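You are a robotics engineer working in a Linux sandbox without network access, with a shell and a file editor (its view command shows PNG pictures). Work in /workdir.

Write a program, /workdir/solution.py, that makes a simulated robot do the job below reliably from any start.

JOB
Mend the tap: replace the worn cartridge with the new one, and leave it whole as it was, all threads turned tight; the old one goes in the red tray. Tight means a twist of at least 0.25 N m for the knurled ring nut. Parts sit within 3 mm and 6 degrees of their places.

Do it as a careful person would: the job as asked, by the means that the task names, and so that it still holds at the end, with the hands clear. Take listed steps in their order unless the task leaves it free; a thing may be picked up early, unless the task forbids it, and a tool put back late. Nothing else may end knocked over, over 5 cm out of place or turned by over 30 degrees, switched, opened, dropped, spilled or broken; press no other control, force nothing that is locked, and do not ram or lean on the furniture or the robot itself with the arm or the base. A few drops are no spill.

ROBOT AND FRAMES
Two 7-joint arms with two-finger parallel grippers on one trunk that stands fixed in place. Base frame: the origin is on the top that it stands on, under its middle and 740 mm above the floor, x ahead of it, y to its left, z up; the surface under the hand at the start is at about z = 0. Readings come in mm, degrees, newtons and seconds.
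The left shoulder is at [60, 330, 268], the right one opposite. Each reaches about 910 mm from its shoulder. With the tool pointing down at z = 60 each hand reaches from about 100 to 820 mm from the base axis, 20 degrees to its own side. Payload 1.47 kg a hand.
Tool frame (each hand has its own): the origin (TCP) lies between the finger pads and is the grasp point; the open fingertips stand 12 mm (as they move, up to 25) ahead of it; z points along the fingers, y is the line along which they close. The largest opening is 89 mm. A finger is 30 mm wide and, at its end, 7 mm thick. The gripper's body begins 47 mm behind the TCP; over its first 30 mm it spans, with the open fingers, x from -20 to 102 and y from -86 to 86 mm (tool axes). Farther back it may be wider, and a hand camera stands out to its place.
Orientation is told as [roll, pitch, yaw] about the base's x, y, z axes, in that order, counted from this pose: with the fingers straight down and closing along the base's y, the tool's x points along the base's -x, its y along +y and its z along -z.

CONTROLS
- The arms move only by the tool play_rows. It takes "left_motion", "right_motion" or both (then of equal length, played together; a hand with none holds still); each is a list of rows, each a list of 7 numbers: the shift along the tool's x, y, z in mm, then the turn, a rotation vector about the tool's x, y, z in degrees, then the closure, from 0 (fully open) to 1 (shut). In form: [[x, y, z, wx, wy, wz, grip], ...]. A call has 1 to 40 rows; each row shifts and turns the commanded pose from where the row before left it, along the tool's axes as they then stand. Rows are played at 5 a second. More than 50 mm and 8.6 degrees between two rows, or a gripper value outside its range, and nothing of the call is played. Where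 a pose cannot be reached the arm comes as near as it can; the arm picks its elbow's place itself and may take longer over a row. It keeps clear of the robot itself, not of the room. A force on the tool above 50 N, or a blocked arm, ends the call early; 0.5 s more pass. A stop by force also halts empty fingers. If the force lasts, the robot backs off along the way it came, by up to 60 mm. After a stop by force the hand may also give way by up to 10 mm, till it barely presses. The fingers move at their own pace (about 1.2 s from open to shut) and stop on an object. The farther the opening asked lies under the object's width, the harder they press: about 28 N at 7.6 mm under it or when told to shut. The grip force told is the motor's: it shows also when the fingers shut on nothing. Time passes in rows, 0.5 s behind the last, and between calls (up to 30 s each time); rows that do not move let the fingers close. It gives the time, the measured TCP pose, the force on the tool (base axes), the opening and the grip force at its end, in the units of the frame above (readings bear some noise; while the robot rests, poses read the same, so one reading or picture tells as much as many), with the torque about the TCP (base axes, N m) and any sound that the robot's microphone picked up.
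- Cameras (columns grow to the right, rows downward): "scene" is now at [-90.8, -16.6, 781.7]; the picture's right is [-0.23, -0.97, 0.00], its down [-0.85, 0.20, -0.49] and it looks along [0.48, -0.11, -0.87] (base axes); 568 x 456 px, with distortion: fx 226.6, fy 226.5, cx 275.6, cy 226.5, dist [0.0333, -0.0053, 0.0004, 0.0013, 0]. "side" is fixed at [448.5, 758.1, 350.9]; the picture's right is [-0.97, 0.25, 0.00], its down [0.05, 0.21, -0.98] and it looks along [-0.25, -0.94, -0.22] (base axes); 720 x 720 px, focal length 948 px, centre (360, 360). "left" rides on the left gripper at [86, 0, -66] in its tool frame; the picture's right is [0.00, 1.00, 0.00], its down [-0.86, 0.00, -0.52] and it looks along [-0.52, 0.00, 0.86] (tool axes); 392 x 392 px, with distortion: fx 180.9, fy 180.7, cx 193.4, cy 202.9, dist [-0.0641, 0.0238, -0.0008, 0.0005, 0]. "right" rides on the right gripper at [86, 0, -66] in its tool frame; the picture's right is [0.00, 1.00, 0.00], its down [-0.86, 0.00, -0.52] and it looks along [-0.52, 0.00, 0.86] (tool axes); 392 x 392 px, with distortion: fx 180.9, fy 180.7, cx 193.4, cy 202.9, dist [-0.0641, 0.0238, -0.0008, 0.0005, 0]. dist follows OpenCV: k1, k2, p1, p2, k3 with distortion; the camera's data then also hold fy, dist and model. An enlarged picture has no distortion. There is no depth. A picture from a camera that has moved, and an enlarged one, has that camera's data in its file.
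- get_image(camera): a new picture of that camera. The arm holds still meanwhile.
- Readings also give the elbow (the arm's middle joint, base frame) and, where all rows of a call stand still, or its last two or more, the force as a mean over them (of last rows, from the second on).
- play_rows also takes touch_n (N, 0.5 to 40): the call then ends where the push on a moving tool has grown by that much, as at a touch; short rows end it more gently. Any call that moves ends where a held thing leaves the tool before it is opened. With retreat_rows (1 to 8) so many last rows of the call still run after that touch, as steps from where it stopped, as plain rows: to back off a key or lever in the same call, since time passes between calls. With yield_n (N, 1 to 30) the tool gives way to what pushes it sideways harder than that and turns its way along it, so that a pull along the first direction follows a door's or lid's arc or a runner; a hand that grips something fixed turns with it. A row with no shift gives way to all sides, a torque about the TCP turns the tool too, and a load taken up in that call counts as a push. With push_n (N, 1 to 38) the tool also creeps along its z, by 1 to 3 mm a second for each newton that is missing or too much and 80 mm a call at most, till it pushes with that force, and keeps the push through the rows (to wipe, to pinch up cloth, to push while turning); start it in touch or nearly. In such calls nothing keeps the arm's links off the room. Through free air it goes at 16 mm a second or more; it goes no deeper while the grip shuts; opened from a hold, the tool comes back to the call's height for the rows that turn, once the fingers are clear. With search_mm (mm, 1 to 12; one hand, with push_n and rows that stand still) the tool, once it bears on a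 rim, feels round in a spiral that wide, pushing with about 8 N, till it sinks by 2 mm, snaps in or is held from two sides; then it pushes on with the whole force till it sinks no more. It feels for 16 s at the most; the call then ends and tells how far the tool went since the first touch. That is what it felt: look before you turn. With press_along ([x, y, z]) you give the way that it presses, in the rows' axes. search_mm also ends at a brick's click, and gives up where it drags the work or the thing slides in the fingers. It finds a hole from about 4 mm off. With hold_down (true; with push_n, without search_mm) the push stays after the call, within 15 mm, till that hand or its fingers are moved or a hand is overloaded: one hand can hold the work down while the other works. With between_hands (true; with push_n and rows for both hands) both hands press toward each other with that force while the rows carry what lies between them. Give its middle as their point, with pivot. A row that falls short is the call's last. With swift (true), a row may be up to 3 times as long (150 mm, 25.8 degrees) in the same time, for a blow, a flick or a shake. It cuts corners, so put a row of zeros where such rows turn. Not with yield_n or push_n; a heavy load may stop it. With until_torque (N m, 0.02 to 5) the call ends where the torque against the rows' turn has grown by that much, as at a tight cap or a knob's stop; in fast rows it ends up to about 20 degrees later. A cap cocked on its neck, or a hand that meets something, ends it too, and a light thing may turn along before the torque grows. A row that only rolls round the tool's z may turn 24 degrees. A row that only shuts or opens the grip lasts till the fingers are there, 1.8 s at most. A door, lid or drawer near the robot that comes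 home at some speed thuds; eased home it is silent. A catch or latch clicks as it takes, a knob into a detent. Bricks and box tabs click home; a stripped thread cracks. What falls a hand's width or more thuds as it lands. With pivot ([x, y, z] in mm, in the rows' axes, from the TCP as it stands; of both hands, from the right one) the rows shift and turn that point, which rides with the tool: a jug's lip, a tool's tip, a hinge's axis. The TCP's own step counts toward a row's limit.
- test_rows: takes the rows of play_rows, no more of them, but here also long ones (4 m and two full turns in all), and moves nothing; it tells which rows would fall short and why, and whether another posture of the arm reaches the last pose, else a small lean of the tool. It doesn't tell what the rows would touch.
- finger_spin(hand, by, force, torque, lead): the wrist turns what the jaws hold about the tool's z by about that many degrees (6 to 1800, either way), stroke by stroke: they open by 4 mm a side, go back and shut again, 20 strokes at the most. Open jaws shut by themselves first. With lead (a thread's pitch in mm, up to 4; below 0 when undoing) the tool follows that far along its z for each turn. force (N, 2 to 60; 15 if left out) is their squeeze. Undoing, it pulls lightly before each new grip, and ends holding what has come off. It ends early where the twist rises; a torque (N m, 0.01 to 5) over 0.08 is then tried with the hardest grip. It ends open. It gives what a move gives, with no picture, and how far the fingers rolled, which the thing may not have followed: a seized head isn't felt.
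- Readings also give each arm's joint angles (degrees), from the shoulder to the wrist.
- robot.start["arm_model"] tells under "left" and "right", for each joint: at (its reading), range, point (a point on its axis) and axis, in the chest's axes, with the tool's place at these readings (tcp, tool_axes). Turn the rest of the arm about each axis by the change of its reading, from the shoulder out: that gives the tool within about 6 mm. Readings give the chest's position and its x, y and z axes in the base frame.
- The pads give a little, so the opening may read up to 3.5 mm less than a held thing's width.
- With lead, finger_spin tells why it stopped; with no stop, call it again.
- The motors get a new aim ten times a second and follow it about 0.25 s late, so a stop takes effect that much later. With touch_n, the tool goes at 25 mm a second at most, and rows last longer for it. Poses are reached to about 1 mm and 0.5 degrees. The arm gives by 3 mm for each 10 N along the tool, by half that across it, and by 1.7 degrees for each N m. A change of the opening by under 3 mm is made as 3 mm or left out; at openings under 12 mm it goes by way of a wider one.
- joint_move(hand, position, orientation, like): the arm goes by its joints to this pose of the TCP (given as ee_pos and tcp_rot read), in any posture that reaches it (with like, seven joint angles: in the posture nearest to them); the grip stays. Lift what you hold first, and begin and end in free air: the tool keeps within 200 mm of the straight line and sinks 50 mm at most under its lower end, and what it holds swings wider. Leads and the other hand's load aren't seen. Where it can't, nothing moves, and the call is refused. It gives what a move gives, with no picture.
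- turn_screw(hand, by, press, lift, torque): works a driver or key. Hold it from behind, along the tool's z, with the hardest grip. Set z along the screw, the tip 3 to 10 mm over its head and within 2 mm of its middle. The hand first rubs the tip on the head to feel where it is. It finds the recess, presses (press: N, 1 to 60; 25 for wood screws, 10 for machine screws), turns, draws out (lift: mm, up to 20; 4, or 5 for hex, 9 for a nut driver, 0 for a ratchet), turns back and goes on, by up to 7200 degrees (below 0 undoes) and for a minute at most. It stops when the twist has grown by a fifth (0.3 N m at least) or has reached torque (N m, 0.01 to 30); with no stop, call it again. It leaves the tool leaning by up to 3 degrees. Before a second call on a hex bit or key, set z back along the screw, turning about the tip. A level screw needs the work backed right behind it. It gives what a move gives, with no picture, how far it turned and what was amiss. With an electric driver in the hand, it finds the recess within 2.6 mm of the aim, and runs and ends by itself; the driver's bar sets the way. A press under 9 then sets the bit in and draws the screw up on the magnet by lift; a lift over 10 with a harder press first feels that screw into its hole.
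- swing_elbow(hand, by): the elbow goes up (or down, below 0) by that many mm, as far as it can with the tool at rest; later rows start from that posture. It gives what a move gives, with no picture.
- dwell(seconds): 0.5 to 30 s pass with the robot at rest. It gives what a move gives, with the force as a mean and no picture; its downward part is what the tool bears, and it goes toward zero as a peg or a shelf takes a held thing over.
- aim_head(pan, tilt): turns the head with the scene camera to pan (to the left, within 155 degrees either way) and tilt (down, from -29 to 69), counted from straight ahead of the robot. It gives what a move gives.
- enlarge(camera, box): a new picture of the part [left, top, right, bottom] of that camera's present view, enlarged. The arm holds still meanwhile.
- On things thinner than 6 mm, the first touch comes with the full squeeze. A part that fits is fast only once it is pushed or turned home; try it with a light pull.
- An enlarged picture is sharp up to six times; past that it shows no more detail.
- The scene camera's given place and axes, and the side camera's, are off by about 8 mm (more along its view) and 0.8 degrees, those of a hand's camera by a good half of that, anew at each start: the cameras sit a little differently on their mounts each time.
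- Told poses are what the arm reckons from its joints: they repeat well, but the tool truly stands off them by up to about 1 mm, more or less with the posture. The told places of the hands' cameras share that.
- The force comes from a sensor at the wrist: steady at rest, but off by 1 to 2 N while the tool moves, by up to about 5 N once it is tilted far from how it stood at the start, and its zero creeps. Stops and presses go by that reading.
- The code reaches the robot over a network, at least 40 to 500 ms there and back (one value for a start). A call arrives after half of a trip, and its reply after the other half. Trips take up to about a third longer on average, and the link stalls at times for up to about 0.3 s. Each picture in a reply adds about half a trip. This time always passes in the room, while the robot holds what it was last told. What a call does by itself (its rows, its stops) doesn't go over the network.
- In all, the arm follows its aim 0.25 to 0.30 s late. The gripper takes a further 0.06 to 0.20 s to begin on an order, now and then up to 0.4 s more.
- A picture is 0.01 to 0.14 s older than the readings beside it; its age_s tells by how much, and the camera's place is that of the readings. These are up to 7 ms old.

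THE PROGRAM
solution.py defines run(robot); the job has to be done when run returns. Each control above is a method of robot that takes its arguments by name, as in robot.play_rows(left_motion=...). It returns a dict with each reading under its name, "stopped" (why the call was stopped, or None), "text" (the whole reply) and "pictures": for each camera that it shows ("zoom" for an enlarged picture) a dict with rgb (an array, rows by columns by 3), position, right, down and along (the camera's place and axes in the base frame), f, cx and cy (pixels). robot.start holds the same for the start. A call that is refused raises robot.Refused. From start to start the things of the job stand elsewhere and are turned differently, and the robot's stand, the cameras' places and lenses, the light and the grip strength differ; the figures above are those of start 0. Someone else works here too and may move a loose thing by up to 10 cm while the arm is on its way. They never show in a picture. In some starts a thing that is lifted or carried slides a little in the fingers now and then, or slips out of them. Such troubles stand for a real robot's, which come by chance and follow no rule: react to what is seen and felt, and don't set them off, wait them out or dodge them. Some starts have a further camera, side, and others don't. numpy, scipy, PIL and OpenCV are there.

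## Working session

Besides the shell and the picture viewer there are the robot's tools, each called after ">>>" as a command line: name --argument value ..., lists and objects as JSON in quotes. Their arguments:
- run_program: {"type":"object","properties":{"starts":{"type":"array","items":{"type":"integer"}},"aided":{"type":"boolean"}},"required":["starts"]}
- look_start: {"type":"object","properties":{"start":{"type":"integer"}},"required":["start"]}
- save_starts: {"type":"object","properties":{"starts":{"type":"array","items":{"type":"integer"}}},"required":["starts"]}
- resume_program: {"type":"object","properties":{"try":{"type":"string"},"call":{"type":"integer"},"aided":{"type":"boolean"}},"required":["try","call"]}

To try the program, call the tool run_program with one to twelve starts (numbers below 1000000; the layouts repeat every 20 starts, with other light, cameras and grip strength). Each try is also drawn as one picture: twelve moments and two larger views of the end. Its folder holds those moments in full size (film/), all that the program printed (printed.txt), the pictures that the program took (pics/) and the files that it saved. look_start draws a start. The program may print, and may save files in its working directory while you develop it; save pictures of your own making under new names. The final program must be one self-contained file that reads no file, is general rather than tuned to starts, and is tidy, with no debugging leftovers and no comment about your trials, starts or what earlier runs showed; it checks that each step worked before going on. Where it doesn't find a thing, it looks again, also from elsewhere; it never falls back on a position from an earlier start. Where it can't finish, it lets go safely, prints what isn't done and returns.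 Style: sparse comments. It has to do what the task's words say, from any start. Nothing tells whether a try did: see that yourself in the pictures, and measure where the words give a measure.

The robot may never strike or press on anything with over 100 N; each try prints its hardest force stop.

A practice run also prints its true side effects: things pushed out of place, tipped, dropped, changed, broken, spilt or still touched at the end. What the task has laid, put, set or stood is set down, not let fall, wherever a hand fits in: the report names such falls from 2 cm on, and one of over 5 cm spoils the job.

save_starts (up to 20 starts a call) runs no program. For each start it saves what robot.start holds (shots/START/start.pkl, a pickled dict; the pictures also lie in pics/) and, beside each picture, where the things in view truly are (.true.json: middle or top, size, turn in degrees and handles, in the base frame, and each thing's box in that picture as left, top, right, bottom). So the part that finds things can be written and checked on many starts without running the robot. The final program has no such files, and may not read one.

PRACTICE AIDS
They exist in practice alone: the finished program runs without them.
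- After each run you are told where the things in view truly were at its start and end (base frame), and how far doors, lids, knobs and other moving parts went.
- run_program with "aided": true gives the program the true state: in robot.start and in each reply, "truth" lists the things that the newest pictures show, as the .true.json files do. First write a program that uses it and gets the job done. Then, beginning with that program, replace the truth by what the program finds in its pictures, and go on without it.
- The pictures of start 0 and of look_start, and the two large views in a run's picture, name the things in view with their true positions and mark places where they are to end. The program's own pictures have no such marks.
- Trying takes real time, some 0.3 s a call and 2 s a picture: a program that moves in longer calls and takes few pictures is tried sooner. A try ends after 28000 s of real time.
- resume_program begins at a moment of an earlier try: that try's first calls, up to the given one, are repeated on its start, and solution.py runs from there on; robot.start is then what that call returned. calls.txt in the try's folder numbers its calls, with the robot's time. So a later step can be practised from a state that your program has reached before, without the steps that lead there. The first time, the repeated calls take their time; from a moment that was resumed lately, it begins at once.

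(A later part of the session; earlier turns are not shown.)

```bash
cd /workdir && cat src/6_job.py
```

```text
# The job

LEAD, THREAD, STROKE, TIGHT = 1.5, 4, 160, 0.38
MEETING = (290, -10, 330)


class Job(Finder):

    def grips(self, part):
        """Stances that take a standing part from above, each with a cost."""
        centre, options = part.pose(part.grip * UP), []
        if part is self.lever:
            return [(stance(centre, yaw), abs(wrap(yaw - part.pose.heading)) / 6) for yaw in yaws(part.pose.heading, 180)]
        for yaw in yaws(part.pose.heading):
            goal, cost = stance(centre, yaw), 0
            if not self.on_tap(centre) and self.room(np.linspace(frame(goal)(EYE + 60 * UP), centre, 30), part) < 10:
                cost += 40
            if part is self.new:
                facing = (part.pose.heading - yaw) % 360
                strain = abs(wrap(self.tap.heading - facing - self.arm.easy_yaw(self.tap.origin)))
                cost += 0.3 * abs(facing - part.facing) + 100 * (strain > 155)
            options.append((goal, cost))
        return options

    def awkward_grips(self, part):
        """Stances that take a part which has fallen over or stands in a tight place, each with a cost."""
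        pose, axis = part.pose, part.pose.axes[:, 2]
        standing, lying = pose.tilt < 45, 45 <= pose.tilt < 135
        if part is self.lever:
            point, choices = pose((0 if standing else 62, 0, 23)), yaws(pose.heading, 180)
        else:
            point = pose((part.grip if standing else min(15, part.shape.height / 2)) * UP)
            choices = yaws(bearing(axis), 180 if lying else 15)
        point[2] = max(point[2] + 8 * (not standing), self.floor(point) + FINGERTIPS + 2)
        goals = [stance(point + 0.15 * abs(pitch) * UP, yaw, pitch) for yaw in choices for pitch in (0, 22, -22)]
        return [(goal, abs(goal[4])) for goal in goals if not lying or self.meetings(part, frame(goal).inverse() @ pose)]

    def placing(self, foot, yaw):
        """The stance that brings the held part down on a point, lying or standing as it was taken."""
        axis = self.hold.axes[:, 0 if self.held is self.lever else 2]
        pitch = (45 - math.degrees(math.atan2(axis[0], axis[2]))) % 90 - 45
        pose, shape = frame(stance((0, 0, 0), yaw, pitch)) @ self.hold, self.held.shape
        return stance(foot - shape.middle(pose) * FLAT - shape.corners(pose)[:, 2].min() * UP, yaw, pitch)

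    def grasp(self, part, grips):
        arm = self.arm
        arm.opening = part.opening
        for _ in range(3):
            expected = part.pose
            goal = self.approach(grips(part), 60, part)
            if self.on_tap(expected.origin):
                break
            self.confirm(part, 20)
            goal = carried(goal, expected, part.pose)
            if span(part.pose.origin - expected.origin) < 6:
                break
        arm.reach(raised(goal, 60))
        if arm.move(goal, step=15, touch_n=6):
            raise Mishap("the hand met something")
        arm.reach(goal)
        zero = arm.force
        arm.jaws(0)
        self.held, self.hold = part, arm.hand.inverse() @ part.pose
        return zero

    def confirm(self, part, reach):
        pose = self.sight(part, part.pose, (reach, reach, 0))
        if not pose:
            raise Mishap("it is not where it was")
        part.pose = pose

    def check_width(self, part):
        if abs(self.arm.width - part.width) > 3:
            raise Mishap("it is not held as it should be")

    def inspect(self, part):
        """Measure where the part sits in the hand."""
        self.check_width(part)
        hand = self.arm.hand
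        guess = hand @ self.hold
        view = self.arm.zoom(guess(0.55 * part.shape.height * UP), 48)
        pose = self.sight(part, guess, (4.5, 4.5, 7.5), "xyz", view)
        if pose and abs(pose.origin[2] - guess.origin[2]) < 2.5:
            pose = self.sight(part, guess, (4.5, 4.5, 0), "xy", view)
        if not pose:
            raise Mishap("it does not sit right in the hand")
        self.hold = hand.inverse() @ pose
        if part is self.new and abs(wrap(self.hold.heading - 180)) < 45:
            self.hold = hand.inverse() @ (find_lug(view, pose) or pose)

    def clear_of_tap(self, part):
        """How far the part is lifted from its seat to be free of the tap."""
        return (117 if part.shape is CARTRIDGE else 160) + 14 - part.seat

    def find_lug(self, part):
        for height in (170, 300, 240):
            options = [(stance(part.pose.origin - turned(yaw) @ EYE * FLAT + height * UP, yaw), 0) for yaw in yaws()]
            self.approach(options, 0, part)
            self.confirm(part, 25)
            pose = find_lug(self.arm.zoom(part.pose(40 * UP), 30), part.pose)
            if pose:
                part.pose = pose
                return
        raise Mishap("its lug was not seen")

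    def take(self, part):
        arm, on_tap = self.arm, self.on_tap(part.pose.origin)
        if part is self.new and not on_tap:
            self.find_lug(part)
        zero = self.grasp(part, self.grips)
        self.check_width(part)
        if on_tap and part is self.nut:
            self.unscrew()
        elif on_tap:
            arm.bear(arm.position[2] + 8, 40, zero)
        height = part.seat + self.clear_of_tap(part) if on_tap else 40
        arm.move(raised(arm.aim, height - self.hold.origin[2] - arm.aim[2]), step=7)
        self.inspect(part)

    def regrip(self, foot, yaw):
        """Let the ring nut go, turn the hand and grip again. Returns the force on the empty hand."""
        arm, goal = self.arm, stance(self.tap((foot + self.nut.grip) * UP), yaw)
        arm.jaws(self.nut.width + 12)
        arm.reach(goal, turn=23)
        zero = arm.force
        arm.jaws(0)
        self.check_width(self.nut)
        self.hold = Pose(-self.nut.grip * UP)
        return zero

    def unscrew(self):
        arm, easy, foot = self.arm, self.arm.easy_yaw(self.tap.origin), self.nut.pose.origin[2]
        for _ in range(14):
            zero = self.regrip(foot, easy - STROKE / 2)
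            foot = min(foot + LEAD * STROKE / 360, self.nut.seat + 6)
            arm.move(self.placing(self.tap(foot * UP), easy + STROKE / 2))
            height = arm.position[2]
            arm.move(raised(arm.aim, 2.5), hold=2)
            if arm.position[2] - height > 1.5 and (arm.force - zero)[2] > -2.2:
                return
            arm.move(raised(arm.aim, -2.5))
        raise Mishap("it does not come off its thread")

    def tighten(self):
        arm, easy, foot = self.arm, self.arm.easy_yaw(self.tap.origin), self.arm.position[2] + self.hold.origin[2]
        for stroke in range(12):
            if stroke:
                self.regrip(foot, easy + STROKE / 2)
            foot = max(foot - LEAD * STROKE / 360, self.nut.seat)
            arm.move(raised(arm.aim, -1.5))
            if arm.move(self.placing(self.tap((foot - 1.5) * UP), easy - STROKE / 2), turn=6, until_torque=0.25):
                if self.snug():
                    return
        raise Mishap("it does not get tight")

    def snug(self):
        """Turn on a degree at a time until the mean twist is enough."""
        twists = []
        for _ in range(20):
            self.arm.move(self.arm.aim + stance((0, 0, 0), -1), hold=1)
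            twists.append(self.arm.read("ft_torque")[2])
            self.arm.rest()
            twists.append(self.arm.read("ft_torque")[2])
            if len(twists) >= 6 and np.mean(twists[-6:]) > TIGHT:
                return True
        return False

    def release(self, part):
        arm = self.arm
        part.pose = arm.hand @ self.hold
        arm.jaws(part.opening)
        self.held, arm.aim = None, arm.measured

    def set_down(self, part, goal):
        arm = self.arm
        arm.reach(raised(goal, 30), within=1, step=self.pace)
        if not arm.move(raised(goal, -8), step=2.5, touch_n=3) or arm.width < 3:
            raise Mishap("it did not touch down")
        self.release(part)
        middle = part.shape.middle(part.pose)
        part.pose = part.shape.laid(middle * FLAT + self.floor(middle) * UP, part.pose.axes)
        arm.move(raised(arm.aim, 60), step=20)

    def spots(self, part):
        """Free places on the table within easy reach, nearest to the tap first."""
        points = lattice(range(140, 600, 25), range(-250, 400, 25), [0])
        points = points[(span(points) > 190) & (span(points - self.left.shoulder) > 240)
                        & (span(points - self.right.shoulder) > 260)]
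        for arm in (self.left, self.arm):
            points = points[span(points - arm.shoulder) < 640]
        points = points[self.room(points[:, None] + np.outer(range(10, 90, 20), UP), part) > 55]
        return points[np.argsort(span(points - self.tap.origin))]

    def parking_cost(self, part, goal):
        """Low near the tap, with room round the part, and turned so that it is easy to take again."""
        pose, easy = frame(goal) @ self.hold, self.left.easy_yaw(goal)
        cost = 0.2 * span(goal[:3] - self.tap.origin) + 3 * max(0, 40 - self.room(part.shape.corners(pose), part))
        if 45 < pose.tilt < 135 and part is not self.lever:
            return cost + 0.2 * abs(wrap(bearing(pose.axes[:, 2]) - easy))
        return cost + (0 if part.facing is None else 0.2 * abs(wrap(pose.heading - part.facing - easy)))

    def park(self, part):
        spots = self.spots(part)
        for _ in range(5):
            goals = [self.placing(spot, yaw) for spot in spots[:60] for yaw in self.arm.easy_yaw(spot) + around(150, 30)]
            goal = self.approach([(goal, self.parking_cost(part, goal)) for goal in goals], 90, part)
            ground = Pose(goal[:3] * FLAT, turned(goal[3]))(lattice(around(25, 5), around(45, 5), [0]))
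            view = self.arm.look()
            if view.sample(view.colour("table"), ground[None]).mean() > 0.85:
                self.set_down(part, goal)
                return self.confirm(part, 10)
            spots = spots[span(spots - goal[:3]) > 60]
        raise NoRoom("there is no free place for it")

    def find_tray(self):
        region = Solid.post(self.tray @ Pose(-UP), 150, 50)
        plans = (Plan(views, 14, self.leaflet) for views in itertools.chain([[self.arm.look()]], self.sweep()))
        tray = next(filter(None, (plan.match(TRAY, range(0, 180, 10), region, 0.6) for plan in plans)), None)
        if not tray:
            raise GiveUp("the tray is gone")
        moved, self.tray = span(tray.origin - self.tray.origin), tray
        return moved

    def scrap(self, part):
        for _ in range(3):
            options = []
            for offset in lattice((-30, 0, 30), (-18, 0, 18), [TRAY_FLOOR]):
                spot = self.tray(offset)
                cost = span(offset) + max(0, 230 - span(spot * [1, -1, 1] - SHOULDER))
                options += [(self.placing(spot, yaw), cost) for yaw in self.arm.easy_yaw(spot) + around(150, 30)]
            goal = self.approach(options, 110, part)
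            if self.find_tray() < 10:
                self.set_down(part, goal)
                return self.confirm(part, 10)
        raise Mishap("the tray does not stay put")

    def mount(self, part):
        arm, seat, lift = self.arm, self.seat(part), self.clear_of_tap(part)
        if part.facing is not None:
            choices = yaws(seat.heading - self.hold.heading, 360)
        else:
            choices = [self.arm.easy_yaw(seat.origin) + STROKE / 2] if part is self.nut else yaws()
        yaw = self.approach([(self.placing(seat.origin, yaw), 0) for yaw in choices], lift, part)[3]
        self.inspect(part)
        if part.facing is not None:
            yaw += wrap(seat.heading - self.hold.heading - yaw)
        goal = self.placing(seat.origin, yaw)
        if part is self.nut:
            goal = raised(goal, THREAD)
        arm.reach(raised(goal, lift - 5), within=0.4)
        zero, arm.sounds = arm.force, ""
        arm.move(goal, step=3, touch_n=3)
        arm.bear(goal[2], {self.nut: 5, self.new: 28}.get(part, 16), zero)
        if arm.position[2] > goal[2] + 6:
            arm.move(raised(goal, lift), step=7)
            raise Mishap("it does not go on")
        arm.relax()
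        if part is self.nut:
            self.tighten()
        self.release(part)
        part.pose = seat
        if part is not self.nut:
            self.press(part)
        arm.move(raised(arm.aim, 205 - arm.aim[2]), step=20)
        self.check_seat(part)

    def press(self, part):
        """Press a part home with the fingertips."""
        arm = self.arm
        goal = stance(self.tap((part.seat + part.shape.height + FINGERTIPS) * UP), arm.aim[3])
        arm.reach(raised(goal, 12))
        arm.jaws(part.tips)
        zero = arm.force
        arm.move(raised(goal, -4), step=2, touch_n=3)
        if "snap" not in arm.sounds:
            arm.bear(goal[2] - 4, 24 if part is self.new else 40, zero)
        proud = arm.position[2] - goal[2]
        arm.move(raised(arm.measured, 10), step=10)
        arm.jaws(part.opening)
        if abs(proud) > 2 or (part is not self.new and "snap" not in arm.sounds):
            raise Mishap("it is not home")

    def check_seat(self, part):
        seat = self.seat(part)
        if part is self.new:
            self.approach([(stance(self.tap(205 * UP), yaw), abs(wrap(yaw - seat.heading - 180))) for yaw in yaws()], 0, part)
        view = self.arm.zoom(seat(0.6 * part.shape.height * UP), 45)
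        pose = self.sight(part, seat, (3, 3, 0), "xy", view)
        if pose and part is self.new:
            pose = find_lug(view, pose)
        if not pose or span(pose.origin - seat.origin) > 2.5 or abs(wrap(pose.heading - seat.heading)) > 4.5:
            raise Mishap("it does not sit right")

    def free_hand(self):
        """Let go of what is still held, where it rests or else on the table, and raise the hand."""
        arm, part = self.arm, self.held
        arm.aim = arm.measured
        arm.rest(8)
        if part:
            pose = arm.hand @ self.hold
            ground = part.seat if self.on_tap(pose.origin) else self.floor(pose.origin)
            if arm.width > 3 and part.shape.corners(pose)[:, 2].min() > ground + 8:
                return self.park(part)
            self.release(part)
        arm.move(raised(arm.aim, max(0, 205 - arm.aim[2])), step=20)

    def meetings(self, part, hold):
        """Stances of both hands in which the right one takes a part so held from its top, best first."""
        pairs = []
        for turn in range(0, 360, 180 if part is self.lever else 15):
            grip = Pose(part.grip * UP, turned(turn))
            taker = hold @ grip
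            gap = min(Solid(BASE, *box).gap(taker(hull(part.opening))).min() for box in hand_boxes(part.width))
            for pitch in around(45, 15):
                take = stance(MEETING, -180, pitch, -90)
                giver = frame(take) @ taker.inverse()
                if gap > 3 and abs(giver.axes[2, 0]) < 0.82 and giver.tilt < 115:
                    roll, tilt, yaw = Rotation.from_matrix(giver.axes).as_euler("xyz", degrees=True)
                    easy = self.left.easy_yaw(giver.origin)
                    cost = 10 * max(0, 15 - gap) + abs(pitch) + abs(tilt) + 0.3 * abs(wrap(yaw - easy))
                    pairs.append((cost, stance(giver.origin, easy + wrap(yaw - easy), tilt, roll), take, grip))
        return [pair[1:] for pair in sorted(pairs, key=lambda pair: pair[0])]

    def hand_over(self, part):
        """Pass a fallen part to the right hand, which stands it on the table."""
        left, right = self.left, self.right
        for give, take, grip in self.meetings(part, self.hold)[:8]:
            if self.travel(give):
                break
        else:
            raise NoRoom("it cannot be passed to the other hand")
        left.reach(left.aim)
        hold, self.arm, self.held, right.opening = self.hold, right, None, part.opening
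        try:
            if not self.travel(backed(take, 90), [take]):
                raise NoRoom("the other hand cannot get at it")
            if not right.move(take, step=10, touch_n=6):
                right.reach(take)
                right.jaws(0)
            if abs(right.width - part.width) > 3:
                right.jaws(part.opening)
                right.move(backed(take, 90), step=15)
                raise Mishap("the other hand did not get it")
            hold = None
            left.jaws(left.width + 20)
            left.move(backed(left.aim, 90), step=15)
            self.stow(left)
            self.held, self.hold = part, grip.inverse()
            self.park(part)
        finally:
            self.free_hand()
            right.opening = 0
            self.stow(right)
            self.arm = left
            if hold:
                self.held, self.hold = part, hold

    def retrieve(self, part):
        """Stand a part on its foot where the hand can take it from above."""
        if part.pose.tilt < 45 and max(self.hand_room(goal, part) for goal, _ in self.grips(part)) > 3:
            return
        standing = part.pose.tilt < 45
        self.grasp(part, self.awkward_grips)
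        if self.arm.width < 4:
            raise Mishap("the hand missed it")
        self.arm.move(raised(self.arm.aim, 40), step=7)
        if standing:
            self.park(part)
        else:
            self.hand_over(part)
            self.search(part)
        if part.pose.tilt > 45:
            raise Mishap("it does not stand")

    def recover(self, part):
        self.free_hand()
        self.search(part)
        self.retrieve(part)

    def transfer(self, part, finish):
        for attempt in range(8):
            try:
                if attempt or not part.pose:
                    self.recover(part)
                self.take(part)
                return finish(part)
            except Mishap as trouble:
                print(f"{part.name}: {trouble}")
        raise GiveUp(f"the {part.name} could not be handled")

    def steps(self):
        return [("take the lever off", self.lever, self.park),
                ("take the dome off", self.dome, self.park),
                ("unscrew the ring nut", self.nut, self.park),
                ("put the worn cartridge in the tray", self.worn, self.scrap),
                ("fit the new cartridge", self.new, self.mount),
                ("tighten the ring nut", self.nut, self.mount),
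                ("snap the dome on", self.dome, self.mount),
                ("snap the lever on", self.lever, self.mount)]

    def withdraw(self):
        arm = self.arm
        try:
            self.free_hand()
        except (Mishap, arm.robot.Refused):
            if self.held:
                arm.move(raised(arm.aim, FINGERTIPS - arm.aim[2]), step=5, touch_n=3)
                self.release(self.held)
        arm.move(raised(arm.aim, max(0, 300 - arm.aim[2])))


def run(robot):
    job = Job(robot)
    steps = job.steps()
    try:
        job.survey()
        while steps:
            job.transfer(*steps[0][1:])
            steps.pop(0)
    except (GiveUp, Mishap, robot.Refused) as trouble:
        print(f"Stopped: {trouble}. Not done: {', '.join(step[0] for step in steps)}.")
    job.withdraw()
```

```bash
cd /workdir && cat dev/trace.py dev/flip.py && cat src/2_vision.py
```

```text
# ---- development tracing ----
import pickle, builtins, traceback, time, zlib
np.set_printoptions(precision=1, suppress=True, linewidth=200)
LOG, TRUTH, JOB = [], {}, []
NAMES = {"lever": "mixer lever", "dome": "chrome dome", "ring nut": "knurled ring nut", "worn cartridge": "worn cartridge", "new cartridge": "new cartridge"}
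def say(*a):
    open("log.txt", "a").write(" ".join(map(str, a)) + "\n")
def print(*a):
    say("!!", *a); builtins.print(*a)
def true_pose(name):
    t = TRUTH.get(NAMES.get(name, name))
    if not t: return None
    off = {"lever": 33.5, "new cartridge": 1.5, "worn cartridge": 1.5}.get(name, 0)
    return Pose(np.array([*t["centre"][:2], t["foot_top_z"][0]]) - off * unit(t["yaw"] - 90), turned(t["yaw"] - 90))
def versus(name, pose):
    t = true_pose(name)
    if t is None or pose is None: return ""
    T = TRUTH[NAMES.get(name, name)]
    if T["tilt"] > 8: return f"TILTED {T['centre']} {T['tilt']} yaw {T['yaw']} z {T['foot_top_z']}"
    return f"err {pose.origin - t.origin}" + (f" {wrap(pose.heading - t.heading):.1f}deg" if name in ("lever", "new cartridge") else "") + (f" tilt {T['tilt']}" if T["tilt"] > 1 else "")
class Spy:
    def __init__(s, robot): s.robot, s.start, s.Refused, s.n = robot, robot.start, robot.Refused, 0; s.note(robot.start)
    def note(s, r):
        t = r.get("truth") or []
        if isinstance(t, dict): t = t.get("things", [])
        TRUTH.update({x["name"]: x for x in t})
    def __getattr__(s, name):
        def call(**kw):
            if HOOK: HOOK[0](s, name, kw)
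            r = getattr(s.robot, name)(**kw); s.n += 1
            if r.get("pictures"): s.note(r)
            extra = [l for l in r["text"].split("\n") if not l.startswith(("t:", "left_", "right_", "chest", "head", "every row", "left j", "right j"))]
            if STACK and STACK[-1] == "snug": TW.append(round(r["left_ft_torque"][2], 2))
            if name == "test_rows": extra = [l[:130] for l in extra]
            extra = [l for l in extra if not l.startswith(("stops so far", "hardest press")) and "joints allow" not in l and "asked" not in l and name != "swing_elbow" and name not in ("get_image", "enlarge")]
            if extra: say(f"   #{s.n} {name}", [e[:230] for e in extra])
            for p in (r.get("pictures") or {}).values():
                LOG.append({"tag": "/".join(STACK[-3:]), "n": s.n, "pic": p, "T": dict(TRUTH), "error": JOB[0].arm.error, "green": JOB[0].arm.green, "aim": JOB[0].arm.measured, "tap": JOB[0].tap and (JOB[0].tap.origin, JOB[0].tap.heading), "kind": name})
            return r
        return call
STACK, HOOK, SCORES, TW = [], [], [], []
_fit = fit
def fit(*a, **k):
    r = _fit(*a, **k); SCORES.append(round(float(r[1]), 2)); return r
def state():
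    a = JOB[0].arm
    return f"#{a.robot.n} t={a.reply['t']:.0f} at {a.side[0]} {a.measured} F={a.force} w={a.width}"
def traced(cls, name, after=None, quiet=False):
    inner = getattr(cls, name)
    def outer(self, *a, **k):
        part = next((x for x in a if isinstance(x, Part)), None)
        STACK.append(name + (":" + part.name.split()[0] if part and len(STACK) < 2 else "")); t0 = time.time(); del SCORES[:]
        try:
            r = inner(self, *a, **k)
            if not quiet: say("  " * (len(STACK) - 1) + name, part.name if part else "", after(self, r, part, a) if after else state(), f"[{time.time() - t0:.0f}s]" if time.time() - t0 > 15 else "")
            return r
        except Exception as e:
            if not getattr(e, "told", 0): say("  " * (len(STACK) - 1) + name, "RAISED", repr(e), state(), SCORES); e.told = 1
            raise
        finally: STACK.pop()
    setattr(cls, name, outer)
def flat_err(pose, name, shift=0):
    t = TRUTH.get(name)
    return None if not (pose and t) else (pose(np.array([shift, 0, 0])) - t["centre"])[:2]
traced(Bench, "lay_out", lambda s, r, p, a: f"views {len(a[0])} tap {s.tap and (s.tap.origin, round(s.tap.heading))} {flat_err(s.tap, 'chrome dome')} tray {s.tray and s.tray.origin} {flat_err(s.tray, 'red tray')} leaflet {s.leaflet and s.leaflet.pose.origin} walls {s.walls[0].low[0]} {s.walls[1].high[1]} new {s.new.pose and s.new.pose.origin} {flat_err(s.new.pose, 'new cartridge')}")
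traced(Bench, "calibrate", lambda s, r, p, a: f"error {s.arm.error} tap {s.tap.origin} {s.tap.heading:.1f} {flat_err(s.tap, 'chrome dome')}")
traced(Bench, "sight", lambda s, r, p, a: f"{SCORES} {r and r.origin} {r and round(r.heading, 1)} {versus(p.name, r)}")
traced(Bench, "approach", lambda s, r, p, a: f"{r} strain {r[3] - s.arm.easy_yaw(r):.0f} room {s.hand_room(r, p):.0f} q {s.arm.read('joint angles')}")
traced(Bench, "stow", lambda s, r, p, a: f"{a[0].side} {a[0].measured} q {a[0].read('joint angles')} left {s.left.measured} q {s.left.read('joint angles')} right {s.right.measured} q {s.right.read('joint angles')} w {s.right.width}")
traced(Arm, "bear", lambda s, r, p, a: f"to {a[0]:.1f} dF {s.force - a[2]} {state()}")
traced(Job, "inspect", lambda s, r, p, a: f"hold {s.hold.origin} {s.hold.heading:.1f} {versus(p.name, s.arm.hand @ s.hold)}")
traced(Job, "find_lug", lambda s, r, p, a: versus(p.name, p.pose))
traced(Job, "find_tray", lambda s, r, p, a: f"moved {r:.0f} {flat_err(s.tray, 'red tray')}")
traced(Job, "snug", lambda s, r, p, a: f"{r} T {TW} {state()}")
traced(Finder, "identify", lambda s, r, p, a: f"at {a[0]} {SCORES} -> {r and (p.shape.middle(r), round(r.tilt), round(bearing(r.axes[:, 2])))} {versus(p.name, r)}")
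traced(Finder, "left_on_tap", lambda s, r, p, a: f"{r} {SCORES} {r and p.pose.origin} {TRUTH.get(NAMES[p.name])}")
traced(Finder, "search", lambda s, r, p, a: f"{TRUTH.get(NAMES[p.name])}")
for n in ("transfer", "retrieve", "hand_over", "free_hand", "grasp", "regrip", "release", "press", "check_seat", "recover", "survey"): traced(Job, n)
for n in ("take", "park", "scrap", "mount"): traced(Job, n, quiet=True)
_init = Job.__init__
def init(self, robot): JOB.append(self); _init(self, robot)
Job.__init__ = init
_run = run
def run(robot):
    try: _run(Spy(robot))
    except Exception: say("!!EXC", traceback.format_exc())
    finally: open("log.pkl", "wb").write(pickle.dumps(LOG))

# test: take a part, lay it over by letting it go from a tilted hand close above the table, then recover it
def tumble(job, part, pitch, roll):
    job.take(part)
    spots = job.spots(part); spot = spots[np.argmax(job.room(spots[:40, None] + 30 * UP, part))]
    goal = job.approach([(stance(spot + 150 * UP, yaw), 0) for yaw in yaws()], 0, part)
    job.arm.move(stance(spot + 125 * UP, goal[3], pitch, roll))
    job.arm.jaws(88); job.arm.jaws(88)
    job.arm.move(stance(spot + 220 * UP, goal[3]))
    job.held, part.pose = None, Pose(spot)
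    try: job.recover(part)
    except Mishap as e:
        say("!!again", e); job.recover(part)
    say("==== stood", part.name, part.pose.origin, part.pose.tilt)
def _run(robot):
    job = Job(robot); job.survey()
    tumble(job, job.new, 0, 40)
    tumble(job, job.lever, 0, 62)
    tumble(job, job.dome, 50, 0)
    tumble(job, job.nut, 0, 55)


# Vision

class View:
    """A picture whose camera is corrected by a mounting error: a shift and a turn in its own axes."""

    def __init__(self, picture, error, green):
        self.picture, self.green = picture, green
        axes = np.array([picture["right"], picture["down"], picture["along"]], float).T
        self.camera = Pose(picture["position"], axes) @ Pose(error[:3], turned(*error[:2:-1]))
        self.eye, self.axes = self.camera.origin, self.camera.axes
        self.fields = {}

    def project(self, points):
        local = (np.asarray(points) - self.eye) @ self.axes
        depth = np.maximum(local[..., 2], 1)
        x, y = np.clip(local[..., 0] / depth, -2, 2), np.clip(local[..., 1] / depth, -2, 2)
        if "dist" in self.picture:
            k1, k2, p1, p2, k3 = self.picture["dist"]
            r2 = x * x + y * y
            gain = 1 + r2 * (k1 + r2 * (k2 + r2 * k3))
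            x, y = (x * gain + 2 * p1 * x * y + p2 * (r2 + 2 * x * x),
                    y * gain + 2 * p2 * x * y + p1 * (r2 + 2 * y * y))
        f = self.picture["f"]
        return np.stack([f * x + self.picture["cx"], self.picture.get("fy", f) * y + self.picture["cy"]], -1)

    def scale(self, point):
        return self.picture["f"] / ((point - self.eye) @ self.axes[:, 2])

    def sample(self, image, points):
        """Values of an image under a two-dimensional array of points; zero outside the picture."""
        return cv2.remap(np.float32(image), np.float32(self.project(points)), None, cv2.INTER_LINEAR)

    def logs(self, blur):
        return np.log(cv2.GaussianBlur(np.float32(self.picture["rgb"]), (0, 0), blur) + 8)

    def tint(self):
        logs = self.logs(0.8)
        return np.dstack([logs[..., 0] - logs[..., 1], logs[..., 2] - logs[..., 1]]) - self.green

    def colour(self, name):
        red, blue = np.moveaxis(self.tint(), -1, 0)
        return {"table": np.hypot(red, blue) < 0.09,
                "paper": np.hypot(red - 0.15, blue - 0.12) < 0.09,
                "wood": (abs(red - 0.33) < 0.13) & (abs(blue + 0.22) < 0.18),
                "red": (red > 0.45) & (blue > -0.15),
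                "blue": blue - red > 0.35,
                "brass": (blue < -0.45) & (red > 0.1)}[name]

    def edges(self, blur):
        """Edge direction as a unit vector at twice its angle, so that light and dark sides agree."""
        if blur not in self.fields:
            logs = self.logs(1.4)
            gx, gy = cv2.Sobel(logs, -1, 1, 0) / 8, cv2.Sobel(logs, -1, 0, 1) / 8
            xx, yy, xy = (gx * gx).sum(2), (gy * gy).sum(2), (gx * gy).sum(2)
            field = np.dstack([yy - xx, -2 * xy]) / (xx + yy + 0.03 ** 2)[..., None]
            self.fields[blur] = cv2.GaussianBlur(field, (0, 0), blur)
        return self.fields[blur]

    def agreement(self, outline, pose, shifts, blur):
        """How well the picture's edges follow an outline at a pose, for each of the shifts."""
        points = pose(outline[0])
        along = self.project(points + 0.1 * outline[1] @ pose.axes.T) - self.project(points)
        angle = 2 * np.arctan2(along[:, 1], along[:, 0])
        found = self.sample(self.edges(blur), points + shifts[:, None])
        return (found[..., 0] @ np.cos(angle) + found[..., 1] @ np.sin(angle)) / len(points)


def fit(views, shape, guesses, reach, free="xy"):
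    """The pose near the guesses that fits the views best, and its score from 0 to 1.

    free names what is refined: shifts along x, y, z and turns a, b, c about them.
    """
    def outlines(pose):
        return [shape.outline(pose.inverse()(view.eye)) for view in views]

    def scores(lines, pose, shifts, blur):
        return np.mean([v.agreement(line, pose, shifts, blur) for v, line in zip(views, lines)], 0)

    def varied(pose, values):
        change = np.zeros(6)
        change[["xyzabc".index(name) for name in free]] = values
        turn = Rotation.from_rotvec(np.radians(2 * change[3:])).as_matrix()
        return Pose(pose.origin + change[:3], turn @ pose.axes)

    def refine(pose):
        for blur, size in ((coarse, step), (0.8, 0.5)):
            lines = outlines(pose)
            simplex = size * np.vstack([np.zeros(len(free)), np.eye(len(free))])
            best = minimize(lambda x: -scores(lines, varied(pose, x), np.zeros((1, 3)), blur)[0], simplex[0],
                            method="Nelder-Mead", options=dict(initial_simplex=simplex, xatol=0.05, fatol=1e-3))
            pose = varied(pose, best.x)
        return pose, -best.fun

    step, coarse = (1.5, 2.5) if max(reach) <= 12 else (2.5, 5)
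    shifts = lattice(*(around(r, step) for r in reach))
    rough = []
    for guess in guesses:
        values = scores(outlines(guess), guess, shifts, coarse)
        rough.append((Pose(guess.origin + shifts[values.argmax()], guess.axes), values.max()))
    rough.sort(key=lambda item: -item[1])
    return max((refine(pose) for pose, _ in rough[:4]), key=lambda item: item[1])


def find_lug(view, pose):
    """The cartridge's pose turned so that x points at its red lug, or None if no lug shows."""
    lug = lattice((15.5, 16.7, 17.8), np.linspace(-2.2, 2.2, 7), (32, 35, 38, 40))
    points = np.array([pose(lug @ turned(angle).T) for angle in range(360)])
    red = view.sample(np.clip(view.tint()[..., 0] / 0.5, 0, 1) * ~view.colour("brass"), points).mean(1)
    contrast = red - np.maximum(np.roll(red, 25), np.roll(red, -25))
    peak = int(ndimage.gaussian_filter1d(contrast, 2, mode="wrap").argmax())
    return Pose(pose.origin, pose.axes @ turned(peak)) if contrast[peak] > 0.35 else None


class Plan:
    """Colours of several views laid on a level plane, except where a sheet stands in the way."""

    STEP = 4
    XS, YS = np.arange(-100, 860, STEP), np.arange(-700, 700, STEP)

    def __init__(self, views, height, sheet=None):
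        self.views, self.sheet = views, sheet
        self.points = lattice(self.XS, self.YS, [height]).reshape(len(self.XS), len(self.YS), 3)

    def visible(self, view):
        if not self.sheet:
            return True
        eye, points = self.sheet.back(view.eye), self.sheet.back(self.points)
        share = np.clip(eye[0] / (eye[0] - points[..., :1] + 1e-9), 0, 1)
        return self.sheet.gap(self.sheet.pose(eye + share * (points - eye))) > 1

    def layer(self, colour):
        return np.max([view.sample(view.colour(colour), self.points) * self.visible(view) for view in self.views], 0)

    def match(self, patches, headings, region, least):
        """The pose at which patches (colour, weight, x0, x1, half width) collect most, or None if too little."""
        offsets = around(260, self.STEP)
        window = lattice(offsets, offsets, [0]).reshape(len(offsets), len(offsets), 3)
        layers = {colour: self.layer(colour) for colour, *_ in patches}
        allowed, best = region.gap(self.points) <= 0, (None, least)
        for heading in headings:
            x, y = window @ unit(heading), window @ unit(heading + 90)
            total = 0
            for colour, weight, x0, x1, half in patches:
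                kernel = np.float32((x > x0) & (x < x1) & (abs(y) < half))
                total = total + cv2.filter2D(layers[colour], -1, kernel * weight / kernel.sum())
            total = np.where(allowed, total, -1)
            if total.max() > best[1]:
                near = ndimage.label(total > total.max() - 0.01)[0]
                place = self.points[near == near.flat[total.argmax()]].mean(0) * FLAT
                best = Pose(place, turned(heading)), total.max()
        return best[0]
```

```bash
cd /workdir && ls runs | tail -5; ls runs/021_start0; grep -v test_rows runs/021_start0/log.txt | cut -c1-260 | tail -45; cat runs/021_start0/printed.txt | tail -20
```

```text
020_start8
020_start9
021_start0
021_start1
021_start12
calls.txt
film
film.png
log.pkl
log.txt
pics
printed.txt
solution.py
  lay_out  views 3 tap (array([318.,  46.,   0.]), 180) [-2. -4.] tray [ 226.7 -130.7    0. ] [ 1.7 -2.7] leaflet [462.  42.   0.] walls 774.0 -646.0 new [202.  74.   0.] [ -4. -12.] 
  stow  right [ 469.9 -419.9  330.2  -40.1    0.2    0.1] q [  32.7  -15.3  -39.3  112.1   -9.6   80.1 -143.8] left [260.3 -59.5 330.2 200.    0.1  -0.1] q [ 46.6  -8.2  15.  108.8   2.1  79.3  81. ] right [ 469.9 -419.9  330.2  -40.1    0.2    0.1] q [  32.7 
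    sight lever [0.6] [320.1  50.3 138.8] 180.0 err [ 0.6  0.3 -5.2] -0.0deg 
    sight lever [0.52] [320.8  51.2 146.1] 179.1 err [1.3 1.2 2.1] -0.9deg 
    sight lever [0.6] [320.5  49.4 144.2] -179.4 err [ 1.  -0.6  0.2] 0.6deg 
    sight lever [0.49] [319.9  49.4 144.4] 179.2 err [ 0.4 -0.6  0.4] -0.8deg 
    sight lever [0.53] [319.8  49.9 144.5] -179.4 err [ 0.3 -0.1  0.5] 0.6deg 
    sight lever [0.49] [319.9  49.6 144.1] 179.4 err [ 0.4 -0.4  0.1] -0.6deg 
    sight lever [0.55] [319.6  50.  143.4] -179.2 err [ 0.1  0.  -0.6] 0.8deg 
  calibrate  error [-0.7  1.8 -1.7 -0.3  0.2  0.1] tap [319.9  49.8   0. ] 180.0 [-0.1 -0.2] [21s]
  lay_out  views 3 tap (array([319.9,  49.8,   0. ]), 180) [-0.1 -0.2] tray [ 226. -132.    0.] [ 1. -4.] leaflet [466.  40.   0.] walls 786.0 -646.0 new [204.  74.   0.] [ -2. -12.] 
survey  #46 t=43 at l [319.5  50.4 250.  132.1  -0.1   0. ] F=[ 0.  -0.1  0.1] w=88.8 [38s]
    approach new cartridge [161.  148.5 170.  120.    0.    0. ] strain 1 room 47 q [ 59.6 -56.3   1.4 168.5   1.2  67.8  -0.3] 
    sight new cartridge [0.86] [207.9  85.8   0. ] 0.0 err [ 0.5 -0.7  0. ] 159.0deg 
  find_lug new cartridge err [ 0.5 -0.7  0. ] 0.0deg 
    approach new cartridge [207.9  85.8  67.   96.    0.    0. ] strain -25 room 10 q [ 63.7 -28.5  -5.1 161.5  -3.5  47.3 -22.5] 
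    sight new cartridge [0.48] [207.1  86.9   0. ] -159.0 err [-0.3  0.3  0. ] 0.0deg 
  grasp RAISED Mishap('the hand met something') #59 t=56 at l [207.1  88.4  82.1  96.    0.2  -0.2] F=[-1.1  2.2  0.3] w=41.2 [0.48]
!!EXC Traceback (most recent call last):
  File "solution.py", line 1305, in run
    try: _run(Spy(robot))
         ~~~~^^^^^^^^^^^^
  File "solution.py", line 1324, in _run
    tumble(job, job.new, 0, 40)
    ~~~~~~^^^^^^^^^^^^^^^^^^^^^
  File "solution.py", line 1311, in tumble
    job.take(part)
    ~~~~~~~~^^^^^^
  File "solution.py", line 1274, in outer
    r = inner(self, *a, **k)
  File "solution.py", line 906, in take
    zero = self.grasp(part, self.grips)
  File "solution.py", line 1274, in outer
    r = inner(self, *a, **k)
  File "solution.py", line 855, in grasp
    raise Mishap("the hand met something")
<run_path>.Mishap: the hand met something
```

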